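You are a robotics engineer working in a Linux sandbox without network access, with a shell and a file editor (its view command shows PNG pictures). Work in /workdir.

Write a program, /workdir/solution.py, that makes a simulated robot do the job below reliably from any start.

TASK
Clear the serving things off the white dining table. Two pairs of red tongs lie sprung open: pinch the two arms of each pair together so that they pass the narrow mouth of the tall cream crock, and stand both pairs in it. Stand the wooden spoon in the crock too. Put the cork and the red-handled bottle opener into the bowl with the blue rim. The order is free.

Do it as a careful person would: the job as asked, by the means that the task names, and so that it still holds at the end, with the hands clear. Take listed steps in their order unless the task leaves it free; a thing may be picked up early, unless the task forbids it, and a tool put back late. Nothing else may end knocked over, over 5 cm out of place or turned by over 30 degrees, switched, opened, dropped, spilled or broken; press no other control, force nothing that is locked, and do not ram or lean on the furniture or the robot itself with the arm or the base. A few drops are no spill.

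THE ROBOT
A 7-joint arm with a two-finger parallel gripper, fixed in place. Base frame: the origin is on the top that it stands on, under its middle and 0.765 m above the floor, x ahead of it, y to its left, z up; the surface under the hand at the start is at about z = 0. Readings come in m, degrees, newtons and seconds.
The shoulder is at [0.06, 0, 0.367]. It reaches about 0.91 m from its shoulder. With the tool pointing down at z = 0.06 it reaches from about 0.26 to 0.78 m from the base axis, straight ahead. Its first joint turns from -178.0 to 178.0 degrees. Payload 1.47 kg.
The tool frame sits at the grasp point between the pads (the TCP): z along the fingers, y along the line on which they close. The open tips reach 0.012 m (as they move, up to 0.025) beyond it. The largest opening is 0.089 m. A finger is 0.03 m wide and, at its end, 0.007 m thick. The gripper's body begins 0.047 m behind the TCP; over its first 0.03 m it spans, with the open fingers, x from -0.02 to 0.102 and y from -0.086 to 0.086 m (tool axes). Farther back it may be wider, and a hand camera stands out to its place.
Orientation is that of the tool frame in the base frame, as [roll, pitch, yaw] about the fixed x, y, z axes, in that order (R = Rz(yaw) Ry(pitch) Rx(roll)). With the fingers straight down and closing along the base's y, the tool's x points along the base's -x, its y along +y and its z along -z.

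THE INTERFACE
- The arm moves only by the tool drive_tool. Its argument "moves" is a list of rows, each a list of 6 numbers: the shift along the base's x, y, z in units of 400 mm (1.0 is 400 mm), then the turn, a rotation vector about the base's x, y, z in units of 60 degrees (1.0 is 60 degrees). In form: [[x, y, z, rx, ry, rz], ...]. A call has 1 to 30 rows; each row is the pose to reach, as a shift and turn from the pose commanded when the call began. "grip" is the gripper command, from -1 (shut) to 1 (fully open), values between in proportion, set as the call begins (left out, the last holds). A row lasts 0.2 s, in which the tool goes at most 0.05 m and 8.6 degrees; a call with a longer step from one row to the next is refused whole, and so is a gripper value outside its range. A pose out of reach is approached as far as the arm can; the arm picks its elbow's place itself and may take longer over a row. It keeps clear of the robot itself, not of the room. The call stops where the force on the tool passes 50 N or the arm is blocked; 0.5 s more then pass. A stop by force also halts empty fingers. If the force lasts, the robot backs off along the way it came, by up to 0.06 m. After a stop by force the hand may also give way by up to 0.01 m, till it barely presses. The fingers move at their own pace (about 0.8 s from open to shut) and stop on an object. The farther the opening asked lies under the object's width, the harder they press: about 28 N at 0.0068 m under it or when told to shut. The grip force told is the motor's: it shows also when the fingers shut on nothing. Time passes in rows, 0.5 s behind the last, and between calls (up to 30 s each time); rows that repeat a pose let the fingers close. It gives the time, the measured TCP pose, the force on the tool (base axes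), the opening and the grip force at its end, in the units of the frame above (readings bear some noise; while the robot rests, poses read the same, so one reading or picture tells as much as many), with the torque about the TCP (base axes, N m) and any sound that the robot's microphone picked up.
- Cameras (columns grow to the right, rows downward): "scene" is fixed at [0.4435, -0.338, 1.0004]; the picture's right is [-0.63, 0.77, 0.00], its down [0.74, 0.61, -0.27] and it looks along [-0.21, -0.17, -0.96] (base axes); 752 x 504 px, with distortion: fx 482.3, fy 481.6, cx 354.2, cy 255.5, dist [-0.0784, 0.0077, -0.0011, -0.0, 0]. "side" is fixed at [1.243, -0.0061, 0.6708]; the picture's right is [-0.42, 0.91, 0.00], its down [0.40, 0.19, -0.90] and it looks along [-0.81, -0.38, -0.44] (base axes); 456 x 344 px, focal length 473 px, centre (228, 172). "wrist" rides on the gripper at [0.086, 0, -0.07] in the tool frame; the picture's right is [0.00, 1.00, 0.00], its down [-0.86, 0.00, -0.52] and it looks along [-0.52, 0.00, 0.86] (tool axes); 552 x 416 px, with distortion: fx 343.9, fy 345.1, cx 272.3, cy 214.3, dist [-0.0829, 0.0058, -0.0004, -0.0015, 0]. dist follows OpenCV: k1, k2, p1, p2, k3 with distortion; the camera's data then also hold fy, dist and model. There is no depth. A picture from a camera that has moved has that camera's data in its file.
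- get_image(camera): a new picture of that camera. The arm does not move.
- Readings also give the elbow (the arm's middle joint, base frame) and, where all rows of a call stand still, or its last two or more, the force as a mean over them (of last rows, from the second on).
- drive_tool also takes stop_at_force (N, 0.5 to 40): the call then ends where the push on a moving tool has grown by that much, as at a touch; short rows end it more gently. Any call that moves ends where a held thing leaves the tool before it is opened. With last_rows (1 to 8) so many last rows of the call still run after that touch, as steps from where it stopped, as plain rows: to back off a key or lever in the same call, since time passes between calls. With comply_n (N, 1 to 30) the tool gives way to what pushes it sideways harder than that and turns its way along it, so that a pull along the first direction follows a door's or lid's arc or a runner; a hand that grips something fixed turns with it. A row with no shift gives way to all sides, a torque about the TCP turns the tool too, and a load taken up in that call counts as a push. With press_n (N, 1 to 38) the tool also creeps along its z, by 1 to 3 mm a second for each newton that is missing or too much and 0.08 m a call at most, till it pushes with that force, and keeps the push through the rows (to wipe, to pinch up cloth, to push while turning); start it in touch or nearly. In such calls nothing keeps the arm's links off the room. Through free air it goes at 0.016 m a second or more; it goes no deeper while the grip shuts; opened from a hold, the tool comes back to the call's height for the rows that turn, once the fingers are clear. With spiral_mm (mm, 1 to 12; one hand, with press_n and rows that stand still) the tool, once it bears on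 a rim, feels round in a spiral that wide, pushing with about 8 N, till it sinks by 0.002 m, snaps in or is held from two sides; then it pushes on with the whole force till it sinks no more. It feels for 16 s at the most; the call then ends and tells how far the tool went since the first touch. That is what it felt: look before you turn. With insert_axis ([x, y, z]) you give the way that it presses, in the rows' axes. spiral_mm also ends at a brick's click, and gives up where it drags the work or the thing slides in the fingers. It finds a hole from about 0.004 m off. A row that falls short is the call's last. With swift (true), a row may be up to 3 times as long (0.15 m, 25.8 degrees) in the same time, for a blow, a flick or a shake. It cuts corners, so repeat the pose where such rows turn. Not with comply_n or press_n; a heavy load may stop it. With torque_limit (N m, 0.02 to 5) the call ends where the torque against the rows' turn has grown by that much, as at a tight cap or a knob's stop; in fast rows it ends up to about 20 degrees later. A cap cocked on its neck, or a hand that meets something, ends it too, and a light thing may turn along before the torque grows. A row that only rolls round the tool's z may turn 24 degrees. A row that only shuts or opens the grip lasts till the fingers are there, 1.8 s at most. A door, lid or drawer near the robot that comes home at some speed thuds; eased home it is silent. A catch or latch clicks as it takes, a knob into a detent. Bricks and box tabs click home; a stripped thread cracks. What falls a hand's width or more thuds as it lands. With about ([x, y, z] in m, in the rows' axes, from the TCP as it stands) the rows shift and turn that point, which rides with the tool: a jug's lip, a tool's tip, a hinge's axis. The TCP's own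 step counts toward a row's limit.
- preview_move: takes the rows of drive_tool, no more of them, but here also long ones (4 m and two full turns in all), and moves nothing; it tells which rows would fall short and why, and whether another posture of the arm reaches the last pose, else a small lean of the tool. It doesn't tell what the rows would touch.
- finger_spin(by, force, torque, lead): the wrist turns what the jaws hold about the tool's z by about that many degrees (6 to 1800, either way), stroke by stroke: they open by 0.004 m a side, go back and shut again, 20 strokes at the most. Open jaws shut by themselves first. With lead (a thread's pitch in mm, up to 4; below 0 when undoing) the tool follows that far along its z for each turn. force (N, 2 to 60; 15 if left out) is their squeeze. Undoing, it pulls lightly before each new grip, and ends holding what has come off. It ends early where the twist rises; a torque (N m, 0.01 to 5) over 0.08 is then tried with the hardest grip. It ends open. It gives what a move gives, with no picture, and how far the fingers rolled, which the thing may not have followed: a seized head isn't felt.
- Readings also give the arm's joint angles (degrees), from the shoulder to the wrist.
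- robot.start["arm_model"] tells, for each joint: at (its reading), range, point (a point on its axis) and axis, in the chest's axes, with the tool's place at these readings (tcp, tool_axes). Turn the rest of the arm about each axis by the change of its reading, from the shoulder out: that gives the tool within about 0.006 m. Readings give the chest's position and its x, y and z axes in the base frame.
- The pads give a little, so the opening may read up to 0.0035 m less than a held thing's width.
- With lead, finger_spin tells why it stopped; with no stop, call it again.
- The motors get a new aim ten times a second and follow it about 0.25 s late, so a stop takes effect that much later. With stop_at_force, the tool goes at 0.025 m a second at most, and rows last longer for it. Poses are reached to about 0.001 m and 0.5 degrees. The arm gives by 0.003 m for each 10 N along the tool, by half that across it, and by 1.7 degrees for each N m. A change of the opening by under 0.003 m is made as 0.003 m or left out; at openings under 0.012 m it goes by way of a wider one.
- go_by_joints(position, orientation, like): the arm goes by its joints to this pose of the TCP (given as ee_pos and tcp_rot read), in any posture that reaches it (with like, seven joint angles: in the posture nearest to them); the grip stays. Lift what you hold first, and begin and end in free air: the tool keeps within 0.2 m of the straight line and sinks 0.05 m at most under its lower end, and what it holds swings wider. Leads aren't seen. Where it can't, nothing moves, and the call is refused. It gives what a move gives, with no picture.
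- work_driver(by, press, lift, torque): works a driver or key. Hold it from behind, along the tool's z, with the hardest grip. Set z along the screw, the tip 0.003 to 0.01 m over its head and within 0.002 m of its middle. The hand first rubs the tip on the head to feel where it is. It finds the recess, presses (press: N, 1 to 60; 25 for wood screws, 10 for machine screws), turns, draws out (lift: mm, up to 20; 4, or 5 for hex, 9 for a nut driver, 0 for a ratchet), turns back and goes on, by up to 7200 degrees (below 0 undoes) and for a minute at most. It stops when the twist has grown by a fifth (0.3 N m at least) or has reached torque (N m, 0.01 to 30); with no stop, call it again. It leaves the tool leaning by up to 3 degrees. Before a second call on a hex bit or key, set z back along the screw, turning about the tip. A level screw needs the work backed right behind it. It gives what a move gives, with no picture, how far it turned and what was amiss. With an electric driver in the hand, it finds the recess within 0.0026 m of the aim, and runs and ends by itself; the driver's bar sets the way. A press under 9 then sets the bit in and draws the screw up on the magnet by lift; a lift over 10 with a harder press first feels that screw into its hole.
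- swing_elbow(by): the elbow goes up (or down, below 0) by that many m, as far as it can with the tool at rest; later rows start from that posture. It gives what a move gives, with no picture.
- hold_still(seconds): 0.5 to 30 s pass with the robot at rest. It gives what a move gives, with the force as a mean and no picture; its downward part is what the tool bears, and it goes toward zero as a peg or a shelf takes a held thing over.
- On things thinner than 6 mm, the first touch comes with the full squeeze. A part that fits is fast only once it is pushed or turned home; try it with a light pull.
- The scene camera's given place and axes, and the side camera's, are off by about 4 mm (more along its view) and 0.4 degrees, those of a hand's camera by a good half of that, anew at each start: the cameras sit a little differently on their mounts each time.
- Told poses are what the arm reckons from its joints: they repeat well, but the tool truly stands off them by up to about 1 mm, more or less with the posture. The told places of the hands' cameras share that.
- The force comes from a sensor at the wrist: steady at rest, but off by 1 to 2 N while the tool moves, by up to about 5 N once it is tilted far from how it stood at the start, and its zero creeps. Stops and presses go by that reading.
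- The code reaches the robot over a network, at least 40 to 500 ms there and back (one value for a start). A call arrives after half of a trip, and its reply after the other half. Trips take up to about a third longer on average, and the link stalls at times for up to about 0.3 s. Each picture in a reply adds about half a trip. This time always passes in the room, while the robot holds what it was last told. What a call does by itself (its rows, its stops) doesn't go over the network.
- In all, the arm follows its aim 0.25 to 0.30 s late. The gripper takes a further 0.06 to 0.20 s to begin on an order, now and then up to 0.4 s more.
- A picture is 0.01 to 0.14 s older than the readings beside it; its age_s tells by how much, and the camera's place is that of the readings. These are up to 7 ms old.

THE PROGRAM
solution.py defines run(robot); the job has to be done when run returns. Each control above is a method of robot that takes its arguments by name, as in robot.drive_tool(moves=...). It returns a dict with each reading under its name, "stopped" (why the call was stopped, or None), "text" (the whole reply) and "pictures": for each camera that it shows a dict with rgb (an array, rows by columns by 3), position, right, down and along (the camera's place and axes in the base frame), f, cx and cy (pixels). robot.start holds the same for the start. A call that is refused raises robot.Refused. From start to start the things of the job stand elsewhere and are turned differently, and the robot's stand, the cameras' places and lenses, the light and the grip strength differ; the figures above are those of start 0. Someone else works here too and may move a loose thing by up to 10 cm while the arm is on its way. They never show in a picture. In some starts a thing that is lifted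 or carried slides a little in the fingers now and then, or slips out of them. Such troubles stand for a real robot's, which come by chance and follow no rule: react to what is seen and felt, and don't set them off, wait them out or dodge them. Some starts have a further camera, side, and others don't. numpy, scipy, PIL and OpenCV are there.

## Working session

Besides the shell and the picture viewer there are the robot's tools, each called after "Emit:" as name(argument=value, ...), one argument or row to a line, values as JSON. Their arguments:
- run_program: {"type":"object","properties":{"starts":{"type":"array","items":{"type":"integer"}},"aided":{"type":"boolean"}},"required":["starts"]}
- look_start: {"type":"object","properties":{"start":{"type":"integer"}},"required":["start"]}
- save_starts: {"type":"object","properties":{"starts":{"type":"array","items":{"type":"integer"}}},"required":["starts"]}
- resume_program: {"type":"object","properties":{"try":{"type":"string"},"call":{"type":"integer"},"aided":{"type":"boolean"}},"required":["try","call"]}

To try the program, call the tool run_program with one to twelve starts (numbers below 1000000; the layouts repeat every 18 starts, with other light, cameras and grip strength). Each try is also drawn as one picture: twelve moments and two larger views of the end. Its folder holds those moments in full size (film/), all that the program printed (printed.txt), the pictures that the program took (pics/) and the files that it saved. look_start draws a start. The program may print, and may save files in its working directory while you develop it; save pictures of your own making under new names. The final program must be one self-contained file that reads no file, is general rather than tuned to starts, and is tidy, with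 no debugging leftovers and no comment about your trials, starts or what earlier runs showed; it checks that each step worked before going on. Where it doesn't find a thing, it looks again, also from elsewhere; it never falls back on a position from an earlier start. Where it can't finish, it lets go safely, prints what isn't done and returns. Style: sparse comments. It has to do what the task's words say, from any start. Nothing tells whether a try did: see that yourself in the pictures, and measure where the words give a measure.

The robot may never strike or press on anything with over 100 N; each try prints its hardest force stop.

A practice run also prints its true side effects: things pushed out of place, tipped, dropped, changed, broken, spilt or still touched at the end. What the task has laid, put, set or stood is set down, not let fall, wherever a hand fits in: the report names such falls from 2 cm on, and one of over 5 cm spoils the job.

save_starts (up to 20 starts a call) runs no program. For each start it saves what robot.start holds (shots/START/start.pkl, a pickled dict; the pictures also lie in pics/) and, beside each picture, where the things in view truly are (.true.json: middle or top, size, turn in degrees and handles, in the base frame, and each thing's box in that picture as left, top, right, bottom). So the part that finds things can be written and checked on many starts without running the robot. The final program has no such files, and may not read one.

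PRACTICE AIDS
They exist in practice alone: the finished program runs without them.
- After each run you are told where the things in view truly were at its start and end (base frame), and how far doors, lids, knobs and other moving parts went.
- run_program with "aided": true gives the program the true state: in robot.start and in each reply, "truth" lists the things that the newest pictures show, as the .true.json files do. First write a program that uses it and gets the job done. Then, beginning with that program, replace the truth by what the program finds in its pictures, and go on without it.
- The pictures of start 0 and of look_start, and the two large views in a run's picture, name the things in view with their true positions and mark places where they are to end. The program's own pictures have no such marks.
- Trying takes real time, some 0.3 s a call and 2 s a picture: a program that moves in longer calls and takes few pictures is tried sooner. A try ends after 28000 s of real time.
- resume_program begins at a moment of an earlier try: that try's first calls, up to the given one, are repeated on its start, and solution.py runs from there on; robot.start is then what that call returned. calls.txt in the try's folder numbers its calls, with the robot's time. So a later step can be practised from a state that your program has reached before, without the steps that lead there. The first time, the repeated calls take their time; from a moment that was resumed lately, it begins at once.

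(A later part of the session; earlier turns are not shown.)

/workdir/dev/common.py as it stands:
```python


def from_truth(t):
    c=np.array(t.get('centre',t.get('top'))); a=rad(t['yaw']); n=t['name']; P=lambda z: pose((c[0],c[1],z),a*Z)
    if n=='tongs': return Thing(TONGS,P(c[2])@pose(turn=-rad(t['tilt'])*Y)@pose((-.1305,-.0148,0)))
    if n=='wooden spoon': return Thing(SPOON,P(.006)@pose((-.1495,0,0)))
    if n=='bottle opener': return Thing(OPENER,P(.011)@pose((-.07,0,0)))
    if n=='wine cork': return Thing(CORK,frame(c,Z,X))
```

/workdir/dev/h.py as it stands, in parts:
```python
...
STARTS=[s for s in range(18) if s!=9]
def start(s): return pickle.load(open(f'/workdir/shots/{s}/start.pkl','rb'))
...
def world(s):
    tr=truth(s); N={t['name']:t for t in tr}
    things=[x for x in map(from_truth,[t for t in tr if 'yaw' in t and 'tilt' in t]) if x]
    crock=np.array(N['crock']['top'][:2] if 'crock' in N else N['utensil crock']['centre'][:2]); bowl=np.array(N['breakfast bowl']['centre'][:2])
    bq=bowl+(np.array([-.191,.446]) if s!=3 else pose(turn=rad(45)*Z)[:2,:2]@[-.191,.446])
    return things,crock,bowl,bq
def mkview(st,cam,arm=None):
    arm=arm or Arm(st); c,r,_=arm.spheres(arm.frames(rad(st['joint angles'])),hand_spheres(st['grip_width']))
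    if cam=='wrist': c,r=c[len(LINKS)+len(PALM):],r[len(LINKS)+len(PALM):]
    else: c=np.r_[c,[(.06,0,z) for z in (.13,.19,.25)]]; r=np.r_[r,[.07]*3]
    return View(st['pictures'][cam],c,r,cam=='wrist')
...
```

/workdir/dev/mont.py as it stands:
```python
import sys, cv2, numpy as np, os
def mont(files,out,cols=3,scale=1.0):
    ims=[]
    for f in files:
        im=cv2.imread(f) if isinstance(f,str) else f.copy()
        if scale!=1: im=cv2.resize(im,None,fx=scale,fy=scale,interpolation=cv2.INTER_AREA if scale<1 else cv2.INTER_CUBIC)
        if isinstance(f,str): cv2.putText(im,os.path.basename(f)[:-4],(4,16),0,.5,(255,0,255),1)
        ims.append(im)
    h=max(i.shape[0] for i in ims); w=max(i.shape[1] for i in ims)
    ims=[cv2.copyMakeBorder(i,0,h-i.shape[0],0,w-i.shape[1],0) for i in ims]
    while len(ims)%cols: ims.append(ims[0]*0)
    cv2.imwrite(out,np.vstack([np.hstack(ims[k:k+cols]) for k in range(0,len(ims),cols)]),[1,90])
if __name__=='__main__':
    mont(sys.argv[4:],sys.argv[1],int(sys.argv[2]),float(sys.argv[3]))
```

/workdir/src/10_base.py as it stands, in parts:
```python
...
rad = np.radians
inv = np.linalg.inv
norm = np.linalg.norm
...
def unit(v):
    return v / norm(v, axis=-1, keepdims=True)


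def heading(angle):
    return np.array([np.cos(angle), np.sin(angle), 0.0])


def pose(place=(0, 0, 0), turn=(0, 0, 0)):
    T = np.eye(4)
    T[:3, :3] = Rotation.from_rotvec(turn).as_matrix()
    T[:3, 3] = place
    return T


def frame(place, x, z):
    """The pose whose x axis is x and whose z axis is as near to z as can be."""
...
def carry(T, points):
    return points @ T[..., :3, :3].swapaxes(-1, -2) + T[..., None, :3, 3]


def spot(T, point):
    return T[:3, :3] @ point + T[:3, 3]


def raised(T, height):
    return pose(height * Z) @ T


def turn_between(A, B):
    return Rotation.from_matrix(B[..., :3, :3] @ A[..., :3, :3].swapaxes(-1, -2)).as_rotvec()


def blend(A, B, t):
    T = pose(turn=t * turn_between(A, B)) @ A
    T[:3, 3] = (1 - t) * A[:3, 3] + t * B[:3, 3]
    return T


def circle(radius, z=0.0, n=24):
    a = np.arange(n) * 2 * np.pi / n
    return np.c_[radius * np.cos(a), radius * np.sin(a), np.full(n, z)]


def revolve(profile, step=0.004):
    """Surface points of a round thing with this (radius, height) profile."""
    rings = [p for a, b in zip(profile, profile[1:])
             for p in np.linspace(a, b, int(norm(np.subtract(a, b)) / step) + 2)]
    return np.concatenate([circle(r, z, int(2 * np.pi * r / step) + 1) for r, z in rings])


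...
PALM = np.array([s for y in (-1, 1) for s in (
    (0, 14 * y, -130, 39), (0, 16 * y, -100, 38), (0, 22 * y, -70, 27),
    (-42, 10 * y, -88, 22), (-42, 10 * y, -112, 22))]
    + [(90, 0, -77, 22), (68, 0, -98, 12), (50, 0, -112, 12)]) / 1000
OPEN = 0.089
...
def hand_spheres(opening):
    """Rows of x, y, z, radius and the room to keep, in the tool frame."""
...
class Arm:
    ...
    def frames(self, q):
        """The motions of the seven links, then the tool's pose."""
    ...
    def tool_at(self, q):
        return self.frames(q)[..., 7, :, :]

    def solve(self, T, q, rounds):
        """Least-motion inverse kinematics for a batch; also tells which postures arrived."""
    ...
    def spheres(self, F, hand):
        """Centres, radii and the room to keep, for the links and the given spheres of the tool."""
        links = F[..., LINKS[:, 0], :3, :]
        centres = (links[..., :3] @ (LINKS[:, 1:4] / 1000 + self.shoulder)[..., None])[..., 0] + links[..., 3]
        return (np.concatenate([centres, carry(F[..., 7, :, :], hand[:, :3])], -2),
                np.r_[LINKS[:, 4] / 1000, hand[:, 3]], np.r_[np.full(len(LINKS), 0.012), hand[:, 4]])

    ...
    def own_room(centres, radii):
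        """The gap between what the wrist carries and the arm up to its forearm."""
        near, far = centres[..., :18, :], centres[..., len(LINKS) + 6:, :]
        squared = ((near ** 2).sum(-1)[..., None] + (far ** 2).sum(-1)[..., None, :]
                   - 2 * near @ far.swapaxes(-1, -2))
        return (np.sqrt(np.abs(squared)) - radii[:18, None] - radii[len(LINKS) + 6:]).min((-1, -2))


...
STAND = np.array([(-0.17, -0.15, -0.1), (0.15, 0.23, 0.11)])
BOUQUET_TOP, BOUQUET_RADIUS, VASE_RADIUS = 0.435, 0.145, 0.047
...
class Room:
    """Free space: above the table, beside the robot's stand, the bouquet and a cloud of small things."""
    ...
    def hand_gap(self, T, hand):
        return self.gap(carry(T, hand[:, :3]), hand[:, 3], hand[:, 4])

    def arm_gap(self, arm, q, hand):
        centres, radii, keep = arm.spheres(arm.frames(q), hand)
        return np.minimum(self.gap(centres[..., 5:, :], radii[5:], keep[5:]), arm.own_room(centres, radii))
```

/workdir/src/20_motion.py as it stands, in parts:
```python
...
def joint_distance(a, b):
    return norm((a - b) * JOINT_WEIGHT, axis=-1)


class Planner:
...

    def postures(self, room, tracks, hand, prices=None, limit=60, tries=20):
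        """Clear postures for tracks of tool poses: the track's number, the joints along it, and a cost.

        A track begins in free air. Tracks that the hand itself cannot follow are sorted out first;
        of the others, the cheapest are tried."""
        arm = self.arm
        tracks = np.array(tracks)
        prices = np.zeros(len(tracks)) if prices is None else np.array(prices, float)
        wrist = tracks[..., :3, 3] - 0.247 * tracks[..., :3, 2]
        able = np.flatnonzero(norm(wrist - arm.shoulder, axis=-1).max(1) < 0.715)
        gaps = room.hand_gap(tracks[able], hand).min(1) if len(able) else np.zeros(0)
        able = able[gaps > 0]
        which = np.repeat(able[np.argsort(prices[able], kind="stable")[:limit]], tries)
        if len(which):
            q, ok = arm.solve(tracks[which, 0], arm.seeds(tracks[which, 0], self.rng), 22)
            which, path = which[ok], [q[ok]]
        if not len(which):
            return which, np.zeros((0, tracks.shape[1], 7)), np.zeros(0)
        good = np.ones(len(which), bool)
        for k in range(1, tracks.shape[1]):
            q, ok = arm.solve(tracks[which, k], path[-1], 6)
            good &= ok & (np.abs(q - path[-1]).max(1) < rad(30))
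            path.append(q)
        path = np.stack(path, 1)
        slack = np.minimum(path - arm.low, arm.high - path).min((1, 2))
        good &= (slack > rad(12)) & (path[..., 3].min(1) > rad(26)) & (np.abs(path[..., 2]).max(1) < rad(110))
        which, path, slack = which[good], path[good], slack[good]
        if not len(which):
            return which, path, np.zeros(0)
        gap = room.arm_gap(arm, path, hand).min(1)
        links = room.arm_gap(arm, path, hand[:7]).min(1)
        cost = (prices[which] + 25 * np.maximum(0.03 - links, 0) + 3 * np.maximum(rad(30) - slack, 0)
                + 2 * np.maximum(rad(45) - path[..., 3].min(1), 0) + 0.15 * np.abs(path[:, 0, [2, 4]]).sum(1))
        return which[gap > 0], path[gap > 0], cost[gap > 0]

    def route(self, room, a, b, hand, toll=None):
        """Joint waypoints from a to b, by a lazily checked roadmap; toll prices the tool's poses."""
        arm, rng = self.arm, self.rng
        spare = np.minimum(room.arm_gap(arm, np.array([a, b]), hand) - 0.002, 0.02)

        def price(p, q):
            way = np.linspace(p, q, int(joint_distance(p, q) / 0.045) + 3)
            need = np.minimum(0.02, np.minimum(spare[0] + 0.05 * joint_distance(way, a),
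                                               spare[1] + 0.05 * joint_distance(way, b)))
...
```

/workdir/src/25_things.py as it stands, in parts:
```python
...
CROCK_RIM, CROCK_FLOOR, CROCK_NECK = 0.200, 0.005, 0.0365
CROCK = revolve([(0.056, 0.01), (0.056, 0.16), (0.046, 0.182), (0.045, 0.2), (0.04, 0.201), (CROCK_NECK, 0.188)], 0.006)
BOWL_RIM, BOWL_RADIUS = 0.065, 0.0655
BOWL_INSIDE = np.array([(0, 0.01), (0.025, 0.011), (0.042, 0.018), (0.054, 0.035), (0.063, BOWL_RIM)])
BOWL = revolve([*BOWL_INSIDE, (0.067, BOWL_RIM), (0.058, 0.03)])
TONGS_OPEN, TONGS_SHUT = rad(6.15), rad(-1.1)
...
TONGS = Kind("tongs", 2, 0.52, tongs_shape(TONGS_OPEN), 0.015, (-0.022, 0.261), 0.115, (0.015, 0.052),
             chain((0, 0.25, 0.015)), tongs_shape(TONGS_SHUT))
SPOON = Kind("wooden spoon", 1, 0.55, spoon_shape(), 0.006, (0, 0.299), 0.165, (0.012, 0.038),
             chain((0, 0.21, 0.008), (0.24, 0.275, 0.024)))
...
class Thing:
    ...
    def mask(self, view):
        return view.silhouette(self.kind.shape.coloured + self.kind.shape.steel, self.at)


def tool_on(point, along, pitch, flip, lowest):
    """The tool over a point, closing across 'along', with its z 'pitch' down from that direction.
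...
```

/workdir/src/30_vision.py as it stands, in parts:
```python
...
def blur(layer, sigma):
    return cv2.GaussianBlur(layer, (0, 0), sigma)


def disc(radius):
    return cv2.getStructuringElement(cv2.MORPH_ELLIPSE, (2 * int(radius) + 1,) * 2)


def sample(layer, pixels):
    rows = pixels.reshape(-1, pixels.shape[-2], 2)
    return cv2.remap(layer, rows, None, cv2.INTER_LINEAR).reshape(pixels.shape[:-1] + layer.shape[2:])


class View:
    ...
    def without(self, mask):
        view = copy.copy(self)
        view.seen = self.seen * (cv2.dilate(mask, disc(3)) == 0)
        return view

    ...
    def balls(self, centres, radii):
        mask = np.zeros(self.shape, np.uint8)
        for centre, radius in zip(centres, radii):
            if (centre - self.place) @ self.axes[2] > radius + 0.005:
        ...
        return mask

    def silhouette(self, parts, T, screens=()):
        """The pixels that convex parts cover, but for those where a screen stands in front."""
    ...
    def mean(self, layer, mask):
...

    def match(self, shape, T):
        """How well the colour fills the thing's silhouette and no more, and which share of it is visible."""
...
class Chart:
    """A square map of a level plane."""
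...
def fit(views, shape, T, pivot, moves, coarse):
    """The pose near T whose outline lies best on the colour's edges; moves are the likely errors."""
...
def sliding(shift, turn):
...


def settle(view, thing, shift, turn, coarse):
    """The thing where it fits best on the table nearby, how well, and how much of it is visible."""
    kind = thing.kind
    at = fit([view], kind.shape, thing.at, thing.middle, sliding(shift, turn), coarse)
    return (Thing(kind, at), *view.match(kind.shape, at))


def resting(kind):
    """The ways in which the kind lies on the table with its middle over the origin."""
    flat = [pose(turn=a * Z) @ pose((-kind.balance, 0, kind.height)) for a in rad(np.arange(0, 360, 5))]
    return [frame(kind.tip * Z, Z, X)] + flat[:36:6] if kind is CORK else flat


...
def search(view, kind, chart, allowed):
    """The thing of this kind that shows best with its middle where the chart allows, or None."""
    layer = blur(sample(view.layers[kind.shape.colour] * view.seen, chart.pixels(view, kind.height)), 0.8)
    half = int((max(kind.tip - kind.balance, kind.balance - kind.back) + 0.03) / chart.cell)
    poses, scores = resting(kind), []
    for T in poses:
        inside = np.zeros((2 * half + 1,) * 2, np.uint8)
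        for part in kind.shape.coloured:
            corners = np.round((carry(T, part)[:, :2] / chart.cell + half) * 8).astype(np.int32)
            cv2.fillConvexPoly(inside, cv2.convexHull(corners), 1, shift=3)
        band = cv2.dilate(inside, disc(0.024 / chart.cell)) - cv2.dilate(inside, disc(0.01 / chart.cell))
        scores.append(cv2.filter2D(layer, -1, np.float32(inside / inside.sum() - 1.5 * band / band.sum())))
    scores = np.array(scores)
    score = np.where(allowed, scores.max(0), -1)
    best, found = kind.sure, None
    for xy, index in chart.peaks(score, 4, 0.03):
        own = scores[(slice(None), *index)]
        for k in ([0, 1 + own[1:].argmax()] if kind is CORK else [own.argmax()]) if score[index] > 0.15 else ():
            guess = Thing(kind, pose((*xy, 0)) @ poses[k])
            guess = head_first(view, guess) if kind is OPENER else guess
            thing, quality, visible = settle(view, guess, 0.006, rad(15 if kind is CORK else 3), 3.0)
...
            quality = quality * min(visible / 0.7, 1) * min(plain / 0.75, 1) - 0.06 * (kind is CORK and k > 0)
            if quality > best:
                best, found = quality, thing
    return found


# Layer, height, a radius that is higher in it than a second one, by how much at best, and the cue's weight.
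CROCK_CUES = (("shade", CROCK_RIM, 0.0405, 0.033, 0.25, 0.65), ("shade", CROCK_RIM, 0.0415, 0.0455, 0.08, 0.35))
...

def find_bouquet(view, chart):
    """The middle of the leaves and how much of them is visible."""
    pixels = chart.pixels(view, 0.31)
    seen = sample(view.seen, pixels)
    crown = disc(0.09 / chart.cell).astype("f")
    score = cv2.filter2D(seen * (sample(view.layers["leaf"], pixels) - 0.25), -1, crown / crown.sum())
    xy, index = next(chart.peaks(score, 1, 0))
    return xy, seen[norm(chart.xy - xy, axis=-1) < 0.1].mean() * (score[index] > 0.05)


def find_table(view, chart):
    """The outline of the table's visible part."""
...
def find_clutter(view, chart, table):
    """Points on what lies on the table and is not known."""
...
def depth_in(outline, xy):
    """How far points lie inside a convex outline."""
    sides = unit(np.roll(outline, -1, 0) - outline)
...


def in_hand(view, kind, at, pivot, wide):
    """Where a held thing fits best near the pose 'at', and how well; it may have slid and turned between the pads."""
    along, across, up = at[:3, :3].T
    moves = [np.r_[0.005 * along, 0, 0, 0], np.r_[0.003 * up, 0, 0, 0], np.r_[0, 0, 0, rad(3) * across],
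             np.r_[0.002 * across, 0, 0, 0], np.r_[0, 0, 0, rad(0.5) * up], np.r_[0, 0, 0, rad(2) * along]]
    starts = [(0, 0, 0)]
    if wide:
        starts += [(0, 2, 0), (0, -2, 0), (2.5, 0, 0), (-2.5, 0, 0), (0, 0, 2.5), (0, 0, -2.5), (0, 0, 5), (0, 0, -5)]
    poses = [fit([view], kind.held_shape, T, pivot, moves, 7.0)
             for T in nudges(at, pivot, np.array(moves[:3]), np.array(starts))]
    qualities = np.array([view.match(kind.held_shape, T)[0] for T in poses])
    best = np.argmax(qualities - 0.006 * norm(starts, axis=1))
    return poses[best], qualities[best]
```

```bash
cd /workdir; python3 - <<'E'
p='src/30_vision.py'; s=open(p).read()
a=s.index("# Layer, height, a radius"); b=s.index("def find_bouquet(")
s=s[:a]+'''# A cue is a radius that is lower in the layer than the rim, by how much at best, and the cue's weight.
Rim = collections.namedtuple("Rim", "name layer height radius cues sure")
CROCK_LIP = Rim("crock", "shade", CROCK_RIM, 0.042, ((0.034, 0.25, 0.3), (0.039, 0.1, 0.35), (0.0445, 0.06, 0.35)), 0.36)
BOWL_LIP = Rim("bowl", "blue", BOWL_RIM, BOWL_RADIUS, ((0.0595, 0.04, 0.6), (0.0715, 0.04, 0.4)), 0.48)


def find_rim(view, rim, middle, reach, allowed=None):
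    """The middle of a vessel's rim within reach, how well it fits, and how much of the rim is visible."""
    rays = circle(1, 0, 48)[:, :2]
    for cell in (max(reach / 250, 0.0012), 0.0005):
        edge = int(0.075 / cell) + 1
        chart = Chart(middle, reach + edge * cell, cell)
        pixels = chart.pixels(view, rim.height)
        size = len(pixels) - 2 * edge

        def on_ring(layer, radius):
            return [layer[edge + j:edge + j + size, edge + i:edge + i + size]
                    for i, j in np.round(rays * radius / cell).astype(int)]

        seen = sample(view.seen, pixels) > 0.99
        pale = sample(view.layers["pale"], pixels)
        layer = blur(sample(view.layers[rim.layer], pixels), 0.6)
        score, visible = np.zeros((2, size, size), np.float32)
        for radius, full, weight in rim.cues:
            rings = [on_ring(m, r) for m in (layer, seen) for r in (rim.radius, radius)]
            for a, b, a_seen, b_seen, clean in zip(*rings, on_ring(pale, rim.radius)):
                score += weight * np.tanh((a - b) / full) * (a_seen & b_seen) * clean
                visible += weight * (a_seen & b_seen)
        places = chart.xy[edge:-edge, edge:-edge]
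        ranking = np.where(allowed(places) if allowed else True, score / np.maximum(visible, 34), -1)
        row, column = np.unravel_index(ranking.argmax(), score.shape)
        middle, reach = places[row, column], 0.005
    return middle, score[row, column] / max(visible[row, column], 18), visible[row, column] / len(rays)


'''+s[b:]
s=s.replace('''def settle(view, thing, shift, turn, coarse):
    """The thing where it fits best on the table nearby, how well, and how much of it is visible."""
    kind = thing.kind
    at = fit([view], kind.shape, thing.at, thing.middle, sliding(shift, turn), coarse)
    return (Thing(kind, at), *view.match(kind.shape, at))
''','''def settle(view, thing, shift):
    """The thing where it fits best on the table nearby, and how surely it is there."""
    kind = thing.kind
    coarse = np.clip(shift * view.focal[0] / norm(thing.middle - view.place), 3, 10)
    moves = sliding(shift, min(shift / (kind.tip - kind.balance), 0.3))
    thing = Thing(kind, fit([view], kind.shape, thing.at, thing.middle, moves, coarse))
    quality, visible = view.match(kind.shape, thing.at)
    around = cv2.dilate(view.silhouette(kind.shape.coloured, thing.at), disc(9))
    plain = view.without(thing.mask(view)).mean("plain", around)
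    return thing, quality * min(visible / 0.7, 1) * min(plain / 0.75, 1)
''')
s=s.replace('''            thing, quality, visible = settle(view, guess, 0.006, rad(15 if kind is CORK else 3), 3.0)
            around = cv2.dilate(view.silhouette(kind.shape.coloured, thing.at), disc(9))
            plain = view.without(thing.mask(view)).mean("plain", around)
            quality = quality * min(visible / 0.7, 1) * min(plain / 0.75, 1) - 0.06 * (kind is CORK and k > 0)
''','''            thing, quality = settle(view, guess, 0.007)
            quality -= 0.06 * (kind is CORK and k > 0)
''')
# move in_hand up next to settle
a=s.index("\n\ndef in_hand("); ih=s[a:]; s=s[:a]; s=s.replace("\n\ndef resting(",ih+"\n\ndef resting(")
open(p,'w').write(s)

p='src/20_motion.py'; s=open(p).read()
s=s.replace('''def postures(self, room, tracks, hand, prices=None, limit=60, tries=20):''','''def postures(self, room, tracks, hand, prices, now, limit=48, tries=20):''')
s=s.replace('''        tracks = np.array(tracks)
        prices = np.zeros(len(tracks)) if prices is None else np.array(prices, float)
''','''        tracks, prices = np.array(tracks), np.array(prices, float)
''')
s=s.replace('''        which = np.repeat(able[np.argsort(prices[able], kind="stable")[:limit]], tries)
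        if len(which):
            q, ok = arm.solve(tracks[which, 0], arm.seeds(tracks[which, 0], self.rng), 22)
''','''        prices[able] += 15 * np.maximum(0.012 - room.hand_gap(tracks[able], hand[:len(PALM)]).min(1), 0)
        able = able[np.argsort(prices[able], kind="stable")[:limit]]
        which = np.repeat(able, max(tries, 240 // max(len(able), 1)))
        if len(which):
            seeds = arm.seeds(tracks[which, 0], self.rng)
            seeds[np.unique(which, return_index=True)[1]] = now
            q, ok = arm.solve(tracks[which, 0], seeds, 22)
''')
s=s.replace('''+ 0.15 * np.abs(path[:, 0, [2, 4]]).sum(1))''','''+ 0.15 * np.abs(path[:, 0, [2, 4]]).sum(1)
                + 0.15 * joint_distance(path[:, 0], now))''')
s=s.replace('''    def route(self''','''    def straight(self, room, q, poses, hand):
        """The gaps on the way from the posture q straight through these poses, and the posture at the end."""
        path = [q]
        for B in poses:
            A = self.arm.tool_at(path[-1])
            steps = int(max(norm(B[:3, 3] - A[:3, 3]) / 0.02, norm(turn_between(A, B)) / 0.08)) + 1
            for t in np.linspace(0, 1, steps + 1)[1:]:
                q, ok = self.arm.solve(blend(A, B, t)[None], path[-1][None], 4)
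                slack = np.minimum(q - self.arm.low, self.arm.high - q).min()
                if not ok[0] or slack < rad(4) or np.abs(q - path[-1]).max() > rad(20):
                    return np.array([0, -np.inf]), q[0]
                path.append(q[0])
        return room.arm_gap(self.arm, np.array(path), hand), path[-1]

    def route(self''')
open(p,'w').write(s)
E
cat > src/35_plan.py <<'E'


# ---------------------------------------------------------------- ways to take and to set down

Way = collections.namedtuple("Way", "track price")
Slot = collections.namedtuple("Slot", "foot neck lean_foot lean_neck")
# Offsets in the crock, ahead of the hand and to its left. Each thing enters behind the last and is leant
# forward, so that the mouth stays free for the next.
SPOON_SLOT = Slot((0.008, 0), (0.002, 0), (0.008, 0), (0.017, 0.021))
TONGS_SLOTS = (Slot((-0.026, -0.004), (-0.013, -0.003), (-0.02, -0.003), (0.018, -0.006)),
               Slot((-0.026, 0), (-0.015, 0), (-0.024, 0), (-0.006, 0)))
HOVER = 0.23


def about(point, turn):
    return pose(point) @ pose(turn=turn) @ pose(-np.asarray(point))


def shifted(T, shift):
    return pose(shift) @ T


def track_to(T, back):
    return np.array([shifted(T, back), shifted(T, back / 2), T])


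def grips(thing, final):
    """Ways to take the thing; those that are not final only serve to lay it elsewhere."""
    kind, at = thing.kind, thing.at
    tools = []
    if kind is CORK and abs(at[2, 0]) > 0.7:
        tools = [(tool_on(thing.middle, heading(rad(a)), rad(pitch), flip, 0.009), abs(pitch - 70) / 100)
                 for a in range(0, 360, 15) for pitch in (90, 75, 60, 48, 38) for flip in (1, -1)]
        stations = ()
    elif kind is CORK:
        stations, station, pitch = (0,), 0, 90
    elif kind is OPENER:
        stations, station, pitch = (0.025, 0.04, 0.055, 0.07), 0.045, 90
    elif not final:
        stations, station, pitch = (0.03, 0.06, 0.09, 0.115) + (0.15, 0.19) * (kind is SPOON), kind.balance, 90
    elif kind is SPOON:
        stations, station, pitch = (0.04, 0.05, 0.06), 0.05, 64
    else:
        stations, station, pitch = (0.03,), 0.03, 64
    for_crock = final and kind in (TONGS, SPOON)
    pitches = (58, 64, 69, 74) if for_crock else (45, 60, 75, 90, 105, 120, 135)
    rolls = (0, -10, 10, -18, 18) if kind is OPENER else (0,)
    along = unit(at[:3, 0] * (1, 1, 0) + 1e-9)
    for s, p, roll, flip in itertools.product(stations, pitches, rolls, (-1,) if for_crock else (1, -1)):
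        point = spot(at, s * X)
        lowest = 0.001 + (kind.span / 2 + 0.005) * abs(np.sin(rad(roll)))
        tools.append((about(point, rad(roll) * along) @ tool_on(point, along, rad(p), flip, lowest),
                      6 * abs(s - station) + abs(p - pitch) / (12 if for_crock else 100) + abs(roll) / 40))
    rise = 0.085 if kind is CORK else 0.07
    return [Way(track_to(T, rise * unit(Z - slant * T[:3, 2])), price + 0.05 * slant)
            for T, price in tools for slant in (0, 3)]


def grip_opening(kind, grip):
    """Wide enough to come down around the thing where this grip (its pose in the tool) takes it."""
    return kind.span + (kind is TONGS) * max(inv(grip)[0, 3] - 0.03, 0) * 2 * TONGS_OPEN


def bowl_floor(radius):
    return np.where(radius < 0.069, np.interp(radius, *BOWL_INSIDE.T), 0)


def into_bowl(kind, grip, bowl, taken):
    """Ways to lay the held thing in the bowl, clear of the points that are taken."""
    poses = []
    for a in rad(np.arange(0, 360, 15)):
        if kind is CORK:
            for pitch, flip, out in itertools.product((90, 75, 62, 50, 40), (1, -1), (0.0, 0.012, 0.022)):
                T = tool_on(np.zeros(3), heading(a), rad(pitch), flip, -1) @ grip
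                T[:3, 3] = out * heading(a)
                poses.append((T, 0.0))
        else:
            for slope, roll in itertools.product((24, 33, -24, -33), (0, -20, 20, -35, 35, -50, 50)):
                T = pose(turn=a * Z) @ pose(turn=rad(slope) * Y) @ pose(turn=rad(roll) * X)
                T[:3, 3] = -np.sign(slope) * (0.017 + 0.0007 * (abs(slope) - 24)) * heading(a) - 0.07 * T[:3, 0]
                poses.append((T, abs(roll) / 100 + 0.2 * (slope < 0)))
    ways = []
    for T, price in poses:
        cloud = carry(T, kind.cloud)
        T = shifted(T, np.r_[bowl, (bowl_floor(norm(cloud[:, :2], axis=1)) - cloud[:, 2]).max()])
        price += 40 * spot(T, kind.balance * X)[2]
        if len(taken):
            price += 25 * max(0.015 - norm(carry(T, kind.cloud)[::3, None] - taken, axis=-1).min(), 0)
        ways += [Way(track_to(raised(T, drop) @ inv(grip), 0.09 * Z), price + 50 * drop) for drop in (0.002, 0.009)]
    return ways


def standing(kind, crock, bearing, foot, neck):
    """The thing's pose with its tip on the crock's floor at 'foot' and its axis through 'neck' at the rim."""
    floor = pose((*crock, 0), bearing * Z)
    low, high = spot(floor, (*foot, CROCK_FLOOR)), spot(floor, (*neck, CROCK_RIM))
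    return frame(low, low - high, -heading(bearing)) @ pose(-kind.tip * X)


def drawn_out(T, length):
    return T @ pose(-length * X)


def into_crock(kind, grip, crock, bearing, slot):
    """Ways into the crock and away. They begin beside it, where the hand's camera sees the rim."""
    entry = standing(kind, crock, bearing, slot.foot, slot.neck)
    down = [drawn_out(entry, length) @ inv(grip) for length in (HOVER, 0.15, 0.075, 0)]
    leant = standing(kind, crock, bearing, slot.lean_foot, slot.lean_neck) @ inv(grip)
    ahead, left = heading(bearing), heading(bearing + np.pi / 2)
    return [Way(np.array([shifted(down[0], side * left - back * ahead), shifted(down[0], side * left / 2 - 0.08 * ahead),
                          shifted(down[0], -0.07 * ahead), *down, leant, leant @ pose(-0.09 * Z)]), 4 * (0.11 - back))
            for side in (0.125, -0.125) for back in (0.11, 0.07)]
E
cat > src/38_world.py <<'E'


# ---------------------------------------------------------------- what is where

KINDS = (TONGS, SPOON, OPENER, CORK)
CONTENTS = revolve([(0.045, CROCK_RIM), (0.075, 0.31), (0, 0.31)], 0.012)
REACH = 0.95


class World:
    def __init__(self, view):
        self.chart = Chart(view.place[:2] - view.axes[2, :2] * view.place[2] / view.axes[2, 2], 0.75, 0.003)
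        self.table = find_table(view, self.chart)
        self.bouquet = find_bouquet(view, self.chart)[0]
        self.vessels = {}
        self.loose, self.stood, self.laid = [], [], {}
        self.clutter = np.zeros((0, 3))
        self.mistakes = []

    @property
    def crock(self):
        return self.vessels[CROCK_LIP]

    @property
    def bowl(self):
        return self.vessels[BOWL_LIP]

    def missing(self, kind):
        return kind.count - self.stood.count(kind) - (kind in self.laid)

    def vessel_clouds(self, contents=True):
        clouds = []
        if CROCK_LIP in self.vessels:
            clouds.append((np.r_[CROCK, CONTENTS] if contents and self.stood else CROCK) + (*self.crock, 0))
        if BOWL_LIP in self.vessels:
            clouds.append((np.r_[BOWL, BOWL + 0.02 * Z] if contents and self.laid else BOWL) + (*self.bowl, 0))
        return clouds

    def room(self, skip=None, contents=True):
        things = [thing.cloud for thing in self.loose if thing is not skip]
        return Room(self.bouquet, self.vessel_clouds(contents) + things + [self.clutter])

    def on_table(self, xy, margin=0.0):
        return ((depth_in(self.table, xy) > margin) & (norm(xy, axis=-1) < REACH)
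                & (norm(xy - self.bouquet, axis=-1) > VASE_RADIUS + margin)
                & (norm(np.maximum(np.maximum(STAND[0, :2] - xy, xy - STAND[1, :2]), 0), axis=-1) > max(margin, 0)))

    def past_fixtures(self, view):
        flowers = view.balls(np.array([(*self.bouquet, z) for z in (0.04, 0.11, 0.18, 0.32)]), (0.045,) * 3 + (0.11,))
        return view.without(flowers | view.silhouette([np.array(list(itertools.product(*STAND.T)))], np.eye(4)))

    def open_table(self, view, skip=None):
        """The view without all that is known to stand in it."""
        view = self.past_fixtures(view).without(view.silhouette(self.vessel_clouds(), np.eye(4)))
        for thing in self.loose:
            view = view if thing is skip else view.without(thing.mask(view))
        return view

    def spot_vessel(self, view, rim):
        """Notes where the view shows the vessel, near its last place if it is still there; tells whether it does."""
        view = self.past_fixtures(view)
        known = self.vessels.get(rim)
        areas = [(self.chart.xy.mean((0, 1)), 0.6)] if known is None else [(known, 0.02), (known, 0.16)]
        fits = [find_rim(view, rim, *area, lambda xy: self.on_table(xy, 0.04)) for area in areas]
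        xy, score, _ = max(zip(fits, (0.05, 0)), key=lambda pair: pair[0][1] + pair[1])[0]
        if score > rim.sure:
            self.vessels[rim] = xy
        return score > rim.sure

    def spot_thing(self, view, kind, chart, skip=None):
        allowed = self.on_table(chart.xy, -0.015)
        for mistaken, xy in self.mistakes:
            allowed &= (mistaken is not kind) | (norm(chart.xy - xy, axis=-1) > 0.02)
        return search(self.open_table(view, skip), kind, chart, allowed)

    def note(self, thing, former=None):
        self.loose = [other for other in self.loose if other is not former] + [thing]
        self.clutter = self.clutter[cKDTree(thing.cloud[:, :2]).query(self.clutter[:, :2])[0] > 0.025]

    def in_bowl(self, view, kind):
        """Points on the thing if its colour shows in the bowl, else None; and whether the bowl is in full view."""
        chart = Chart(self.bowl, 0.06, 0.002)
        pixels = chart.pixels(view, 0.03)
        inside = sample(view.balls([np.r_[self.bowl, 0.05]], [0.062]) * view.seen, pixels)
        colour = np.uint8(sample(view.layers[kind.shape.colour], pixels) * inside > 0.6)
        xy = chart.xy[cv2.morphologyEx(colour, cv2.MORPH_OPEN, disc(2)) > 0]
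        points = np.c_[xy, np.full(len(xy), 0.03)][::4] if len(xy) > 25 else None
        return points, sample(view.seen, view.pixels(circle(0.03, 0.03) + (*self.bowl, 0))).min() > 0.9

    def survey(self, view):
        """Takes stock from a view of the whole table."""
        self.table = cv2.convexHull(np.r_[self.table, find_table(view, self.chart)])[:, 0]
        bouquet, visible = find_bouquet(view, self.chart)
        if visible > 0.6:
            self.bouquet = bouquet
        lost = [rim for rim in (CROCK_LIP, BOWL_LIP) if not self.spot_vessel(view, rim)]
        for kind in (OPENER, CORK) if BOWL_LIP not in lost else ():
            points, _ = self.in_bowl(view, kind)
            if points is not None:
                self.laid[kind] = points
        self.loose = []
        for kind in KINDS:
            for _ in range(kind.count - (kind in self.laid)):
                thing = self.spot_thing(view, kind, self.chart)
                if thing is None:
                    break
                self.loose.append(thing)
            for _ in range(sum(thing.kind is kind for thing in self.loose) - self.missing(kind)):
                self.stood.remove(kind)
        self.clutter = find_clutter(self.open_table(view), self.chart, self.table)
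        return lost
E
cat > /tmp/f.py <<'E'
exec(open('/workdir/dev/h.py').read())
st=start(0); arm=Arm(st)
for q in ((0,-40,0,45,0,85,0),(0,-30,0,55,0,85,0),(0,-35,0,60,0,95,0)):
    c,r,_=arm.spheres(arm.frames(rad(q)),hand_spheres(OPEN)); print(q,arm.tool_at(rad(q))[:3,3],(c-r[:,None]).min(0),(c+r[:,None]).max(0),arm.own_room(c,r))
for s in STARTS:
    st=start(s); th,cr,bo,bq=world(s); v=mkview(st,'scene'); t0=time.time()
    w=World(v); lost=w.survey(v); o=f'{s} lost {lost} crock {norm(w.crock-cr)*1e3:.0f} bowl {norm(w.bowl-bo)*1e3:.0f} bq {norm(w.bouquet-bq)*1e3:.0f} laid {list(w.laid)} '
    for t in w.loose:
        x=min([x for x in th if x.kind is t.kind],key=lambda x:norm(t.middle-x.middle)); o+=f' {t.kind.name[:3]} {norm(t.middle-x.middle)*1e3:.0f}/{np.degrees(np.arccos(min(1,t.at[:3,0]@x.at[:3,0]))):.0f}'
    print(o,len(w.clutter),round(time.time()-t0,1),st['ee_pos'],st['tcp_rot'])
E
python3 /tmp/f.py
```

```text
(0, -40, 0, 45, 0, 85, 0) [0.1112 0.     1.0493] [-0.2057 -0.105   0.2452] [0.1232 0.123  1.1613] 0.12541723463811613
(0, -30, 0, 55, 0, 85, 0) [0.2912 0.     0.9773] [-0.1266 -0.105   0.2452] [0.3065 0.123  1.1112] 0.12541723463811674
(0, -35, 0, 60, 0, 95, 0) [ 0.2611 -0.      0.9229] [-0.1506 -0.105   0.2452] [0.2775 0.123  1.0964] 0.11532080404371761
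0 lost [] crock 7 bowl 6 bq 20 laid []  ton 5/0 ton 7/2 woo 6/0 bot 7/2 cor 7/0 210 5.1 [0.2495, -0.3492, 0.3028] [180.0, 0.0, 180.0]
1 lost [] crock 6 bowl 11 bq 22 laid []  ton 16/2 ton 17/0 woo 14/0 bot 13/1 cor 12/0 206 5.0 [-0.0455, -0.532, 0.3056] [-180.0, 0.0, 180.0]
2 lost [] crock 5 bowl 4 bq 10 laid []  ton 4/0 ton 5/2 woo 5/0 bot 7/1 cor 5/0 251 4.7 [-0.0123, -0.5334, 0.387] [-180.0, 0.0, -180.0]
3 lost [] crock 8 bowl 6 bq 10 laid []  ton 4/2 ton 3/0 woo 3/0 bot 1/1 cor 8/0 231 4.5 [0.273, -0.4592, 0.3085] [-180.0, 0.0, 180.0]
4 lost [] crock 5 bowl 3 bq 6 laid []  ton 4/0 ton 7/2 woo 1/0 bot 4/1 cor 2/0 216 4.5 [-0.0388, -0.5329, 0.3832] [-179.9, 0.0, -179.9]
5 lost [] crock 3 bowl 3 bq 6 laid []  ton 7/0 ton 7/2 woo 2/0 bot 2/1 cor 1/0 107 4.1 [0.0229, -0.5333, 0.3008] [179.9, 0.0, -180.0]
6 lost [] crock 6 bowl 7 bq 42 laid []  ton 14/0 ton 9/0 woo 8/0 bot 6/1 cor 8/0 205 4.2 [0.1299, -0.3781, 0.3623] [180.0, 0.0, -180.0]
7 lost [] crock 6 bowl 6 bq 11 laid []  ton 5/2 ton 3/0 woo 4/0 bot 5/1 cor 4/0 209 4.1 [0.2439, -0.361, 0.3573] [-180.0, 0.0, -180.0]
8 lost [] crock 4 bowl 3 bq 7 laid []  ton 5/0 ton 9/2 woo 2/0 bot 2/1 cor 1/0 218 4.2 [0.1621, -0.509, 0.2774] [180.0, 0.0, -179.9]
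10 lost [] crock 9 bowl 10 bq 8 laid []  ton 16/0 ton 16/2 woo 11/0 bot 11/0 cor 10/0 227 4.0 [-0.1554, -0.5107, 0.2988] [180.0, 0.0, -179.9]
11 lost [] crock 7 bowl 9 bq 15 laid []  ton 4/0 ton 5/2 woo 7/0 bot 9/1 cor 6/0 77 3.7 [0.1964, -0.419, 0.2889] [-180.0, 0.0, -180.0]
12 lost [] crock 5 bowl 6 bq 18 laid []  ton 7/1 ton 8/2 woo 5/0 bot 5/0 cor 7/0 211 4.1 [0.0302, -0.5328, 0.3044] [179.9, 0.0, 179.7]
13 lost [] crock 7 bowl 5 bq 13 laid []  ton 3/0 ton 5/2 woo 4/0 bot 5/1 cor 5/0 218 4.1 [0.4529, -0.2331, 0.3468] [-180.0, 0.0, -180.0]
14 lost [] crock 2 bowl 4 bq 2 laid []  ton 5/0 ton 5/2 woo 0/0 bot 2/0 cor 2/0 210 4.0 [-0.0557, -0.531, 0.305] [-180.0, 0.0, 180.0]
15 lost [] crock 0 bowl 1 bq 6 laid []  ton 4/0 ton 8/2 woo 4/0 bot 2/1 cor 4/0 257 3.9 [0.346, -0.2111, 0.3171] [180.0, 0.0, 180.0]
16 lost [] crock 7 bowl 8 bq 22 laid []  ton 3/0 ton 4/2 woo 6/0 bot 8/0 cor 7/0 246 4.1 [0.3732, -0.3646, 0.3392] [-180.0, 0.0, 180.0]
17 lost [] crock 5 bowl 7 bq 3 laid []  ton 7/2 ton 7/0 woo 6/0 bot 7/2 cor 4/0 71 4.2 [-0.1134, -0.5111, 0.2863] [180.0, 0.0, 180.0]
```

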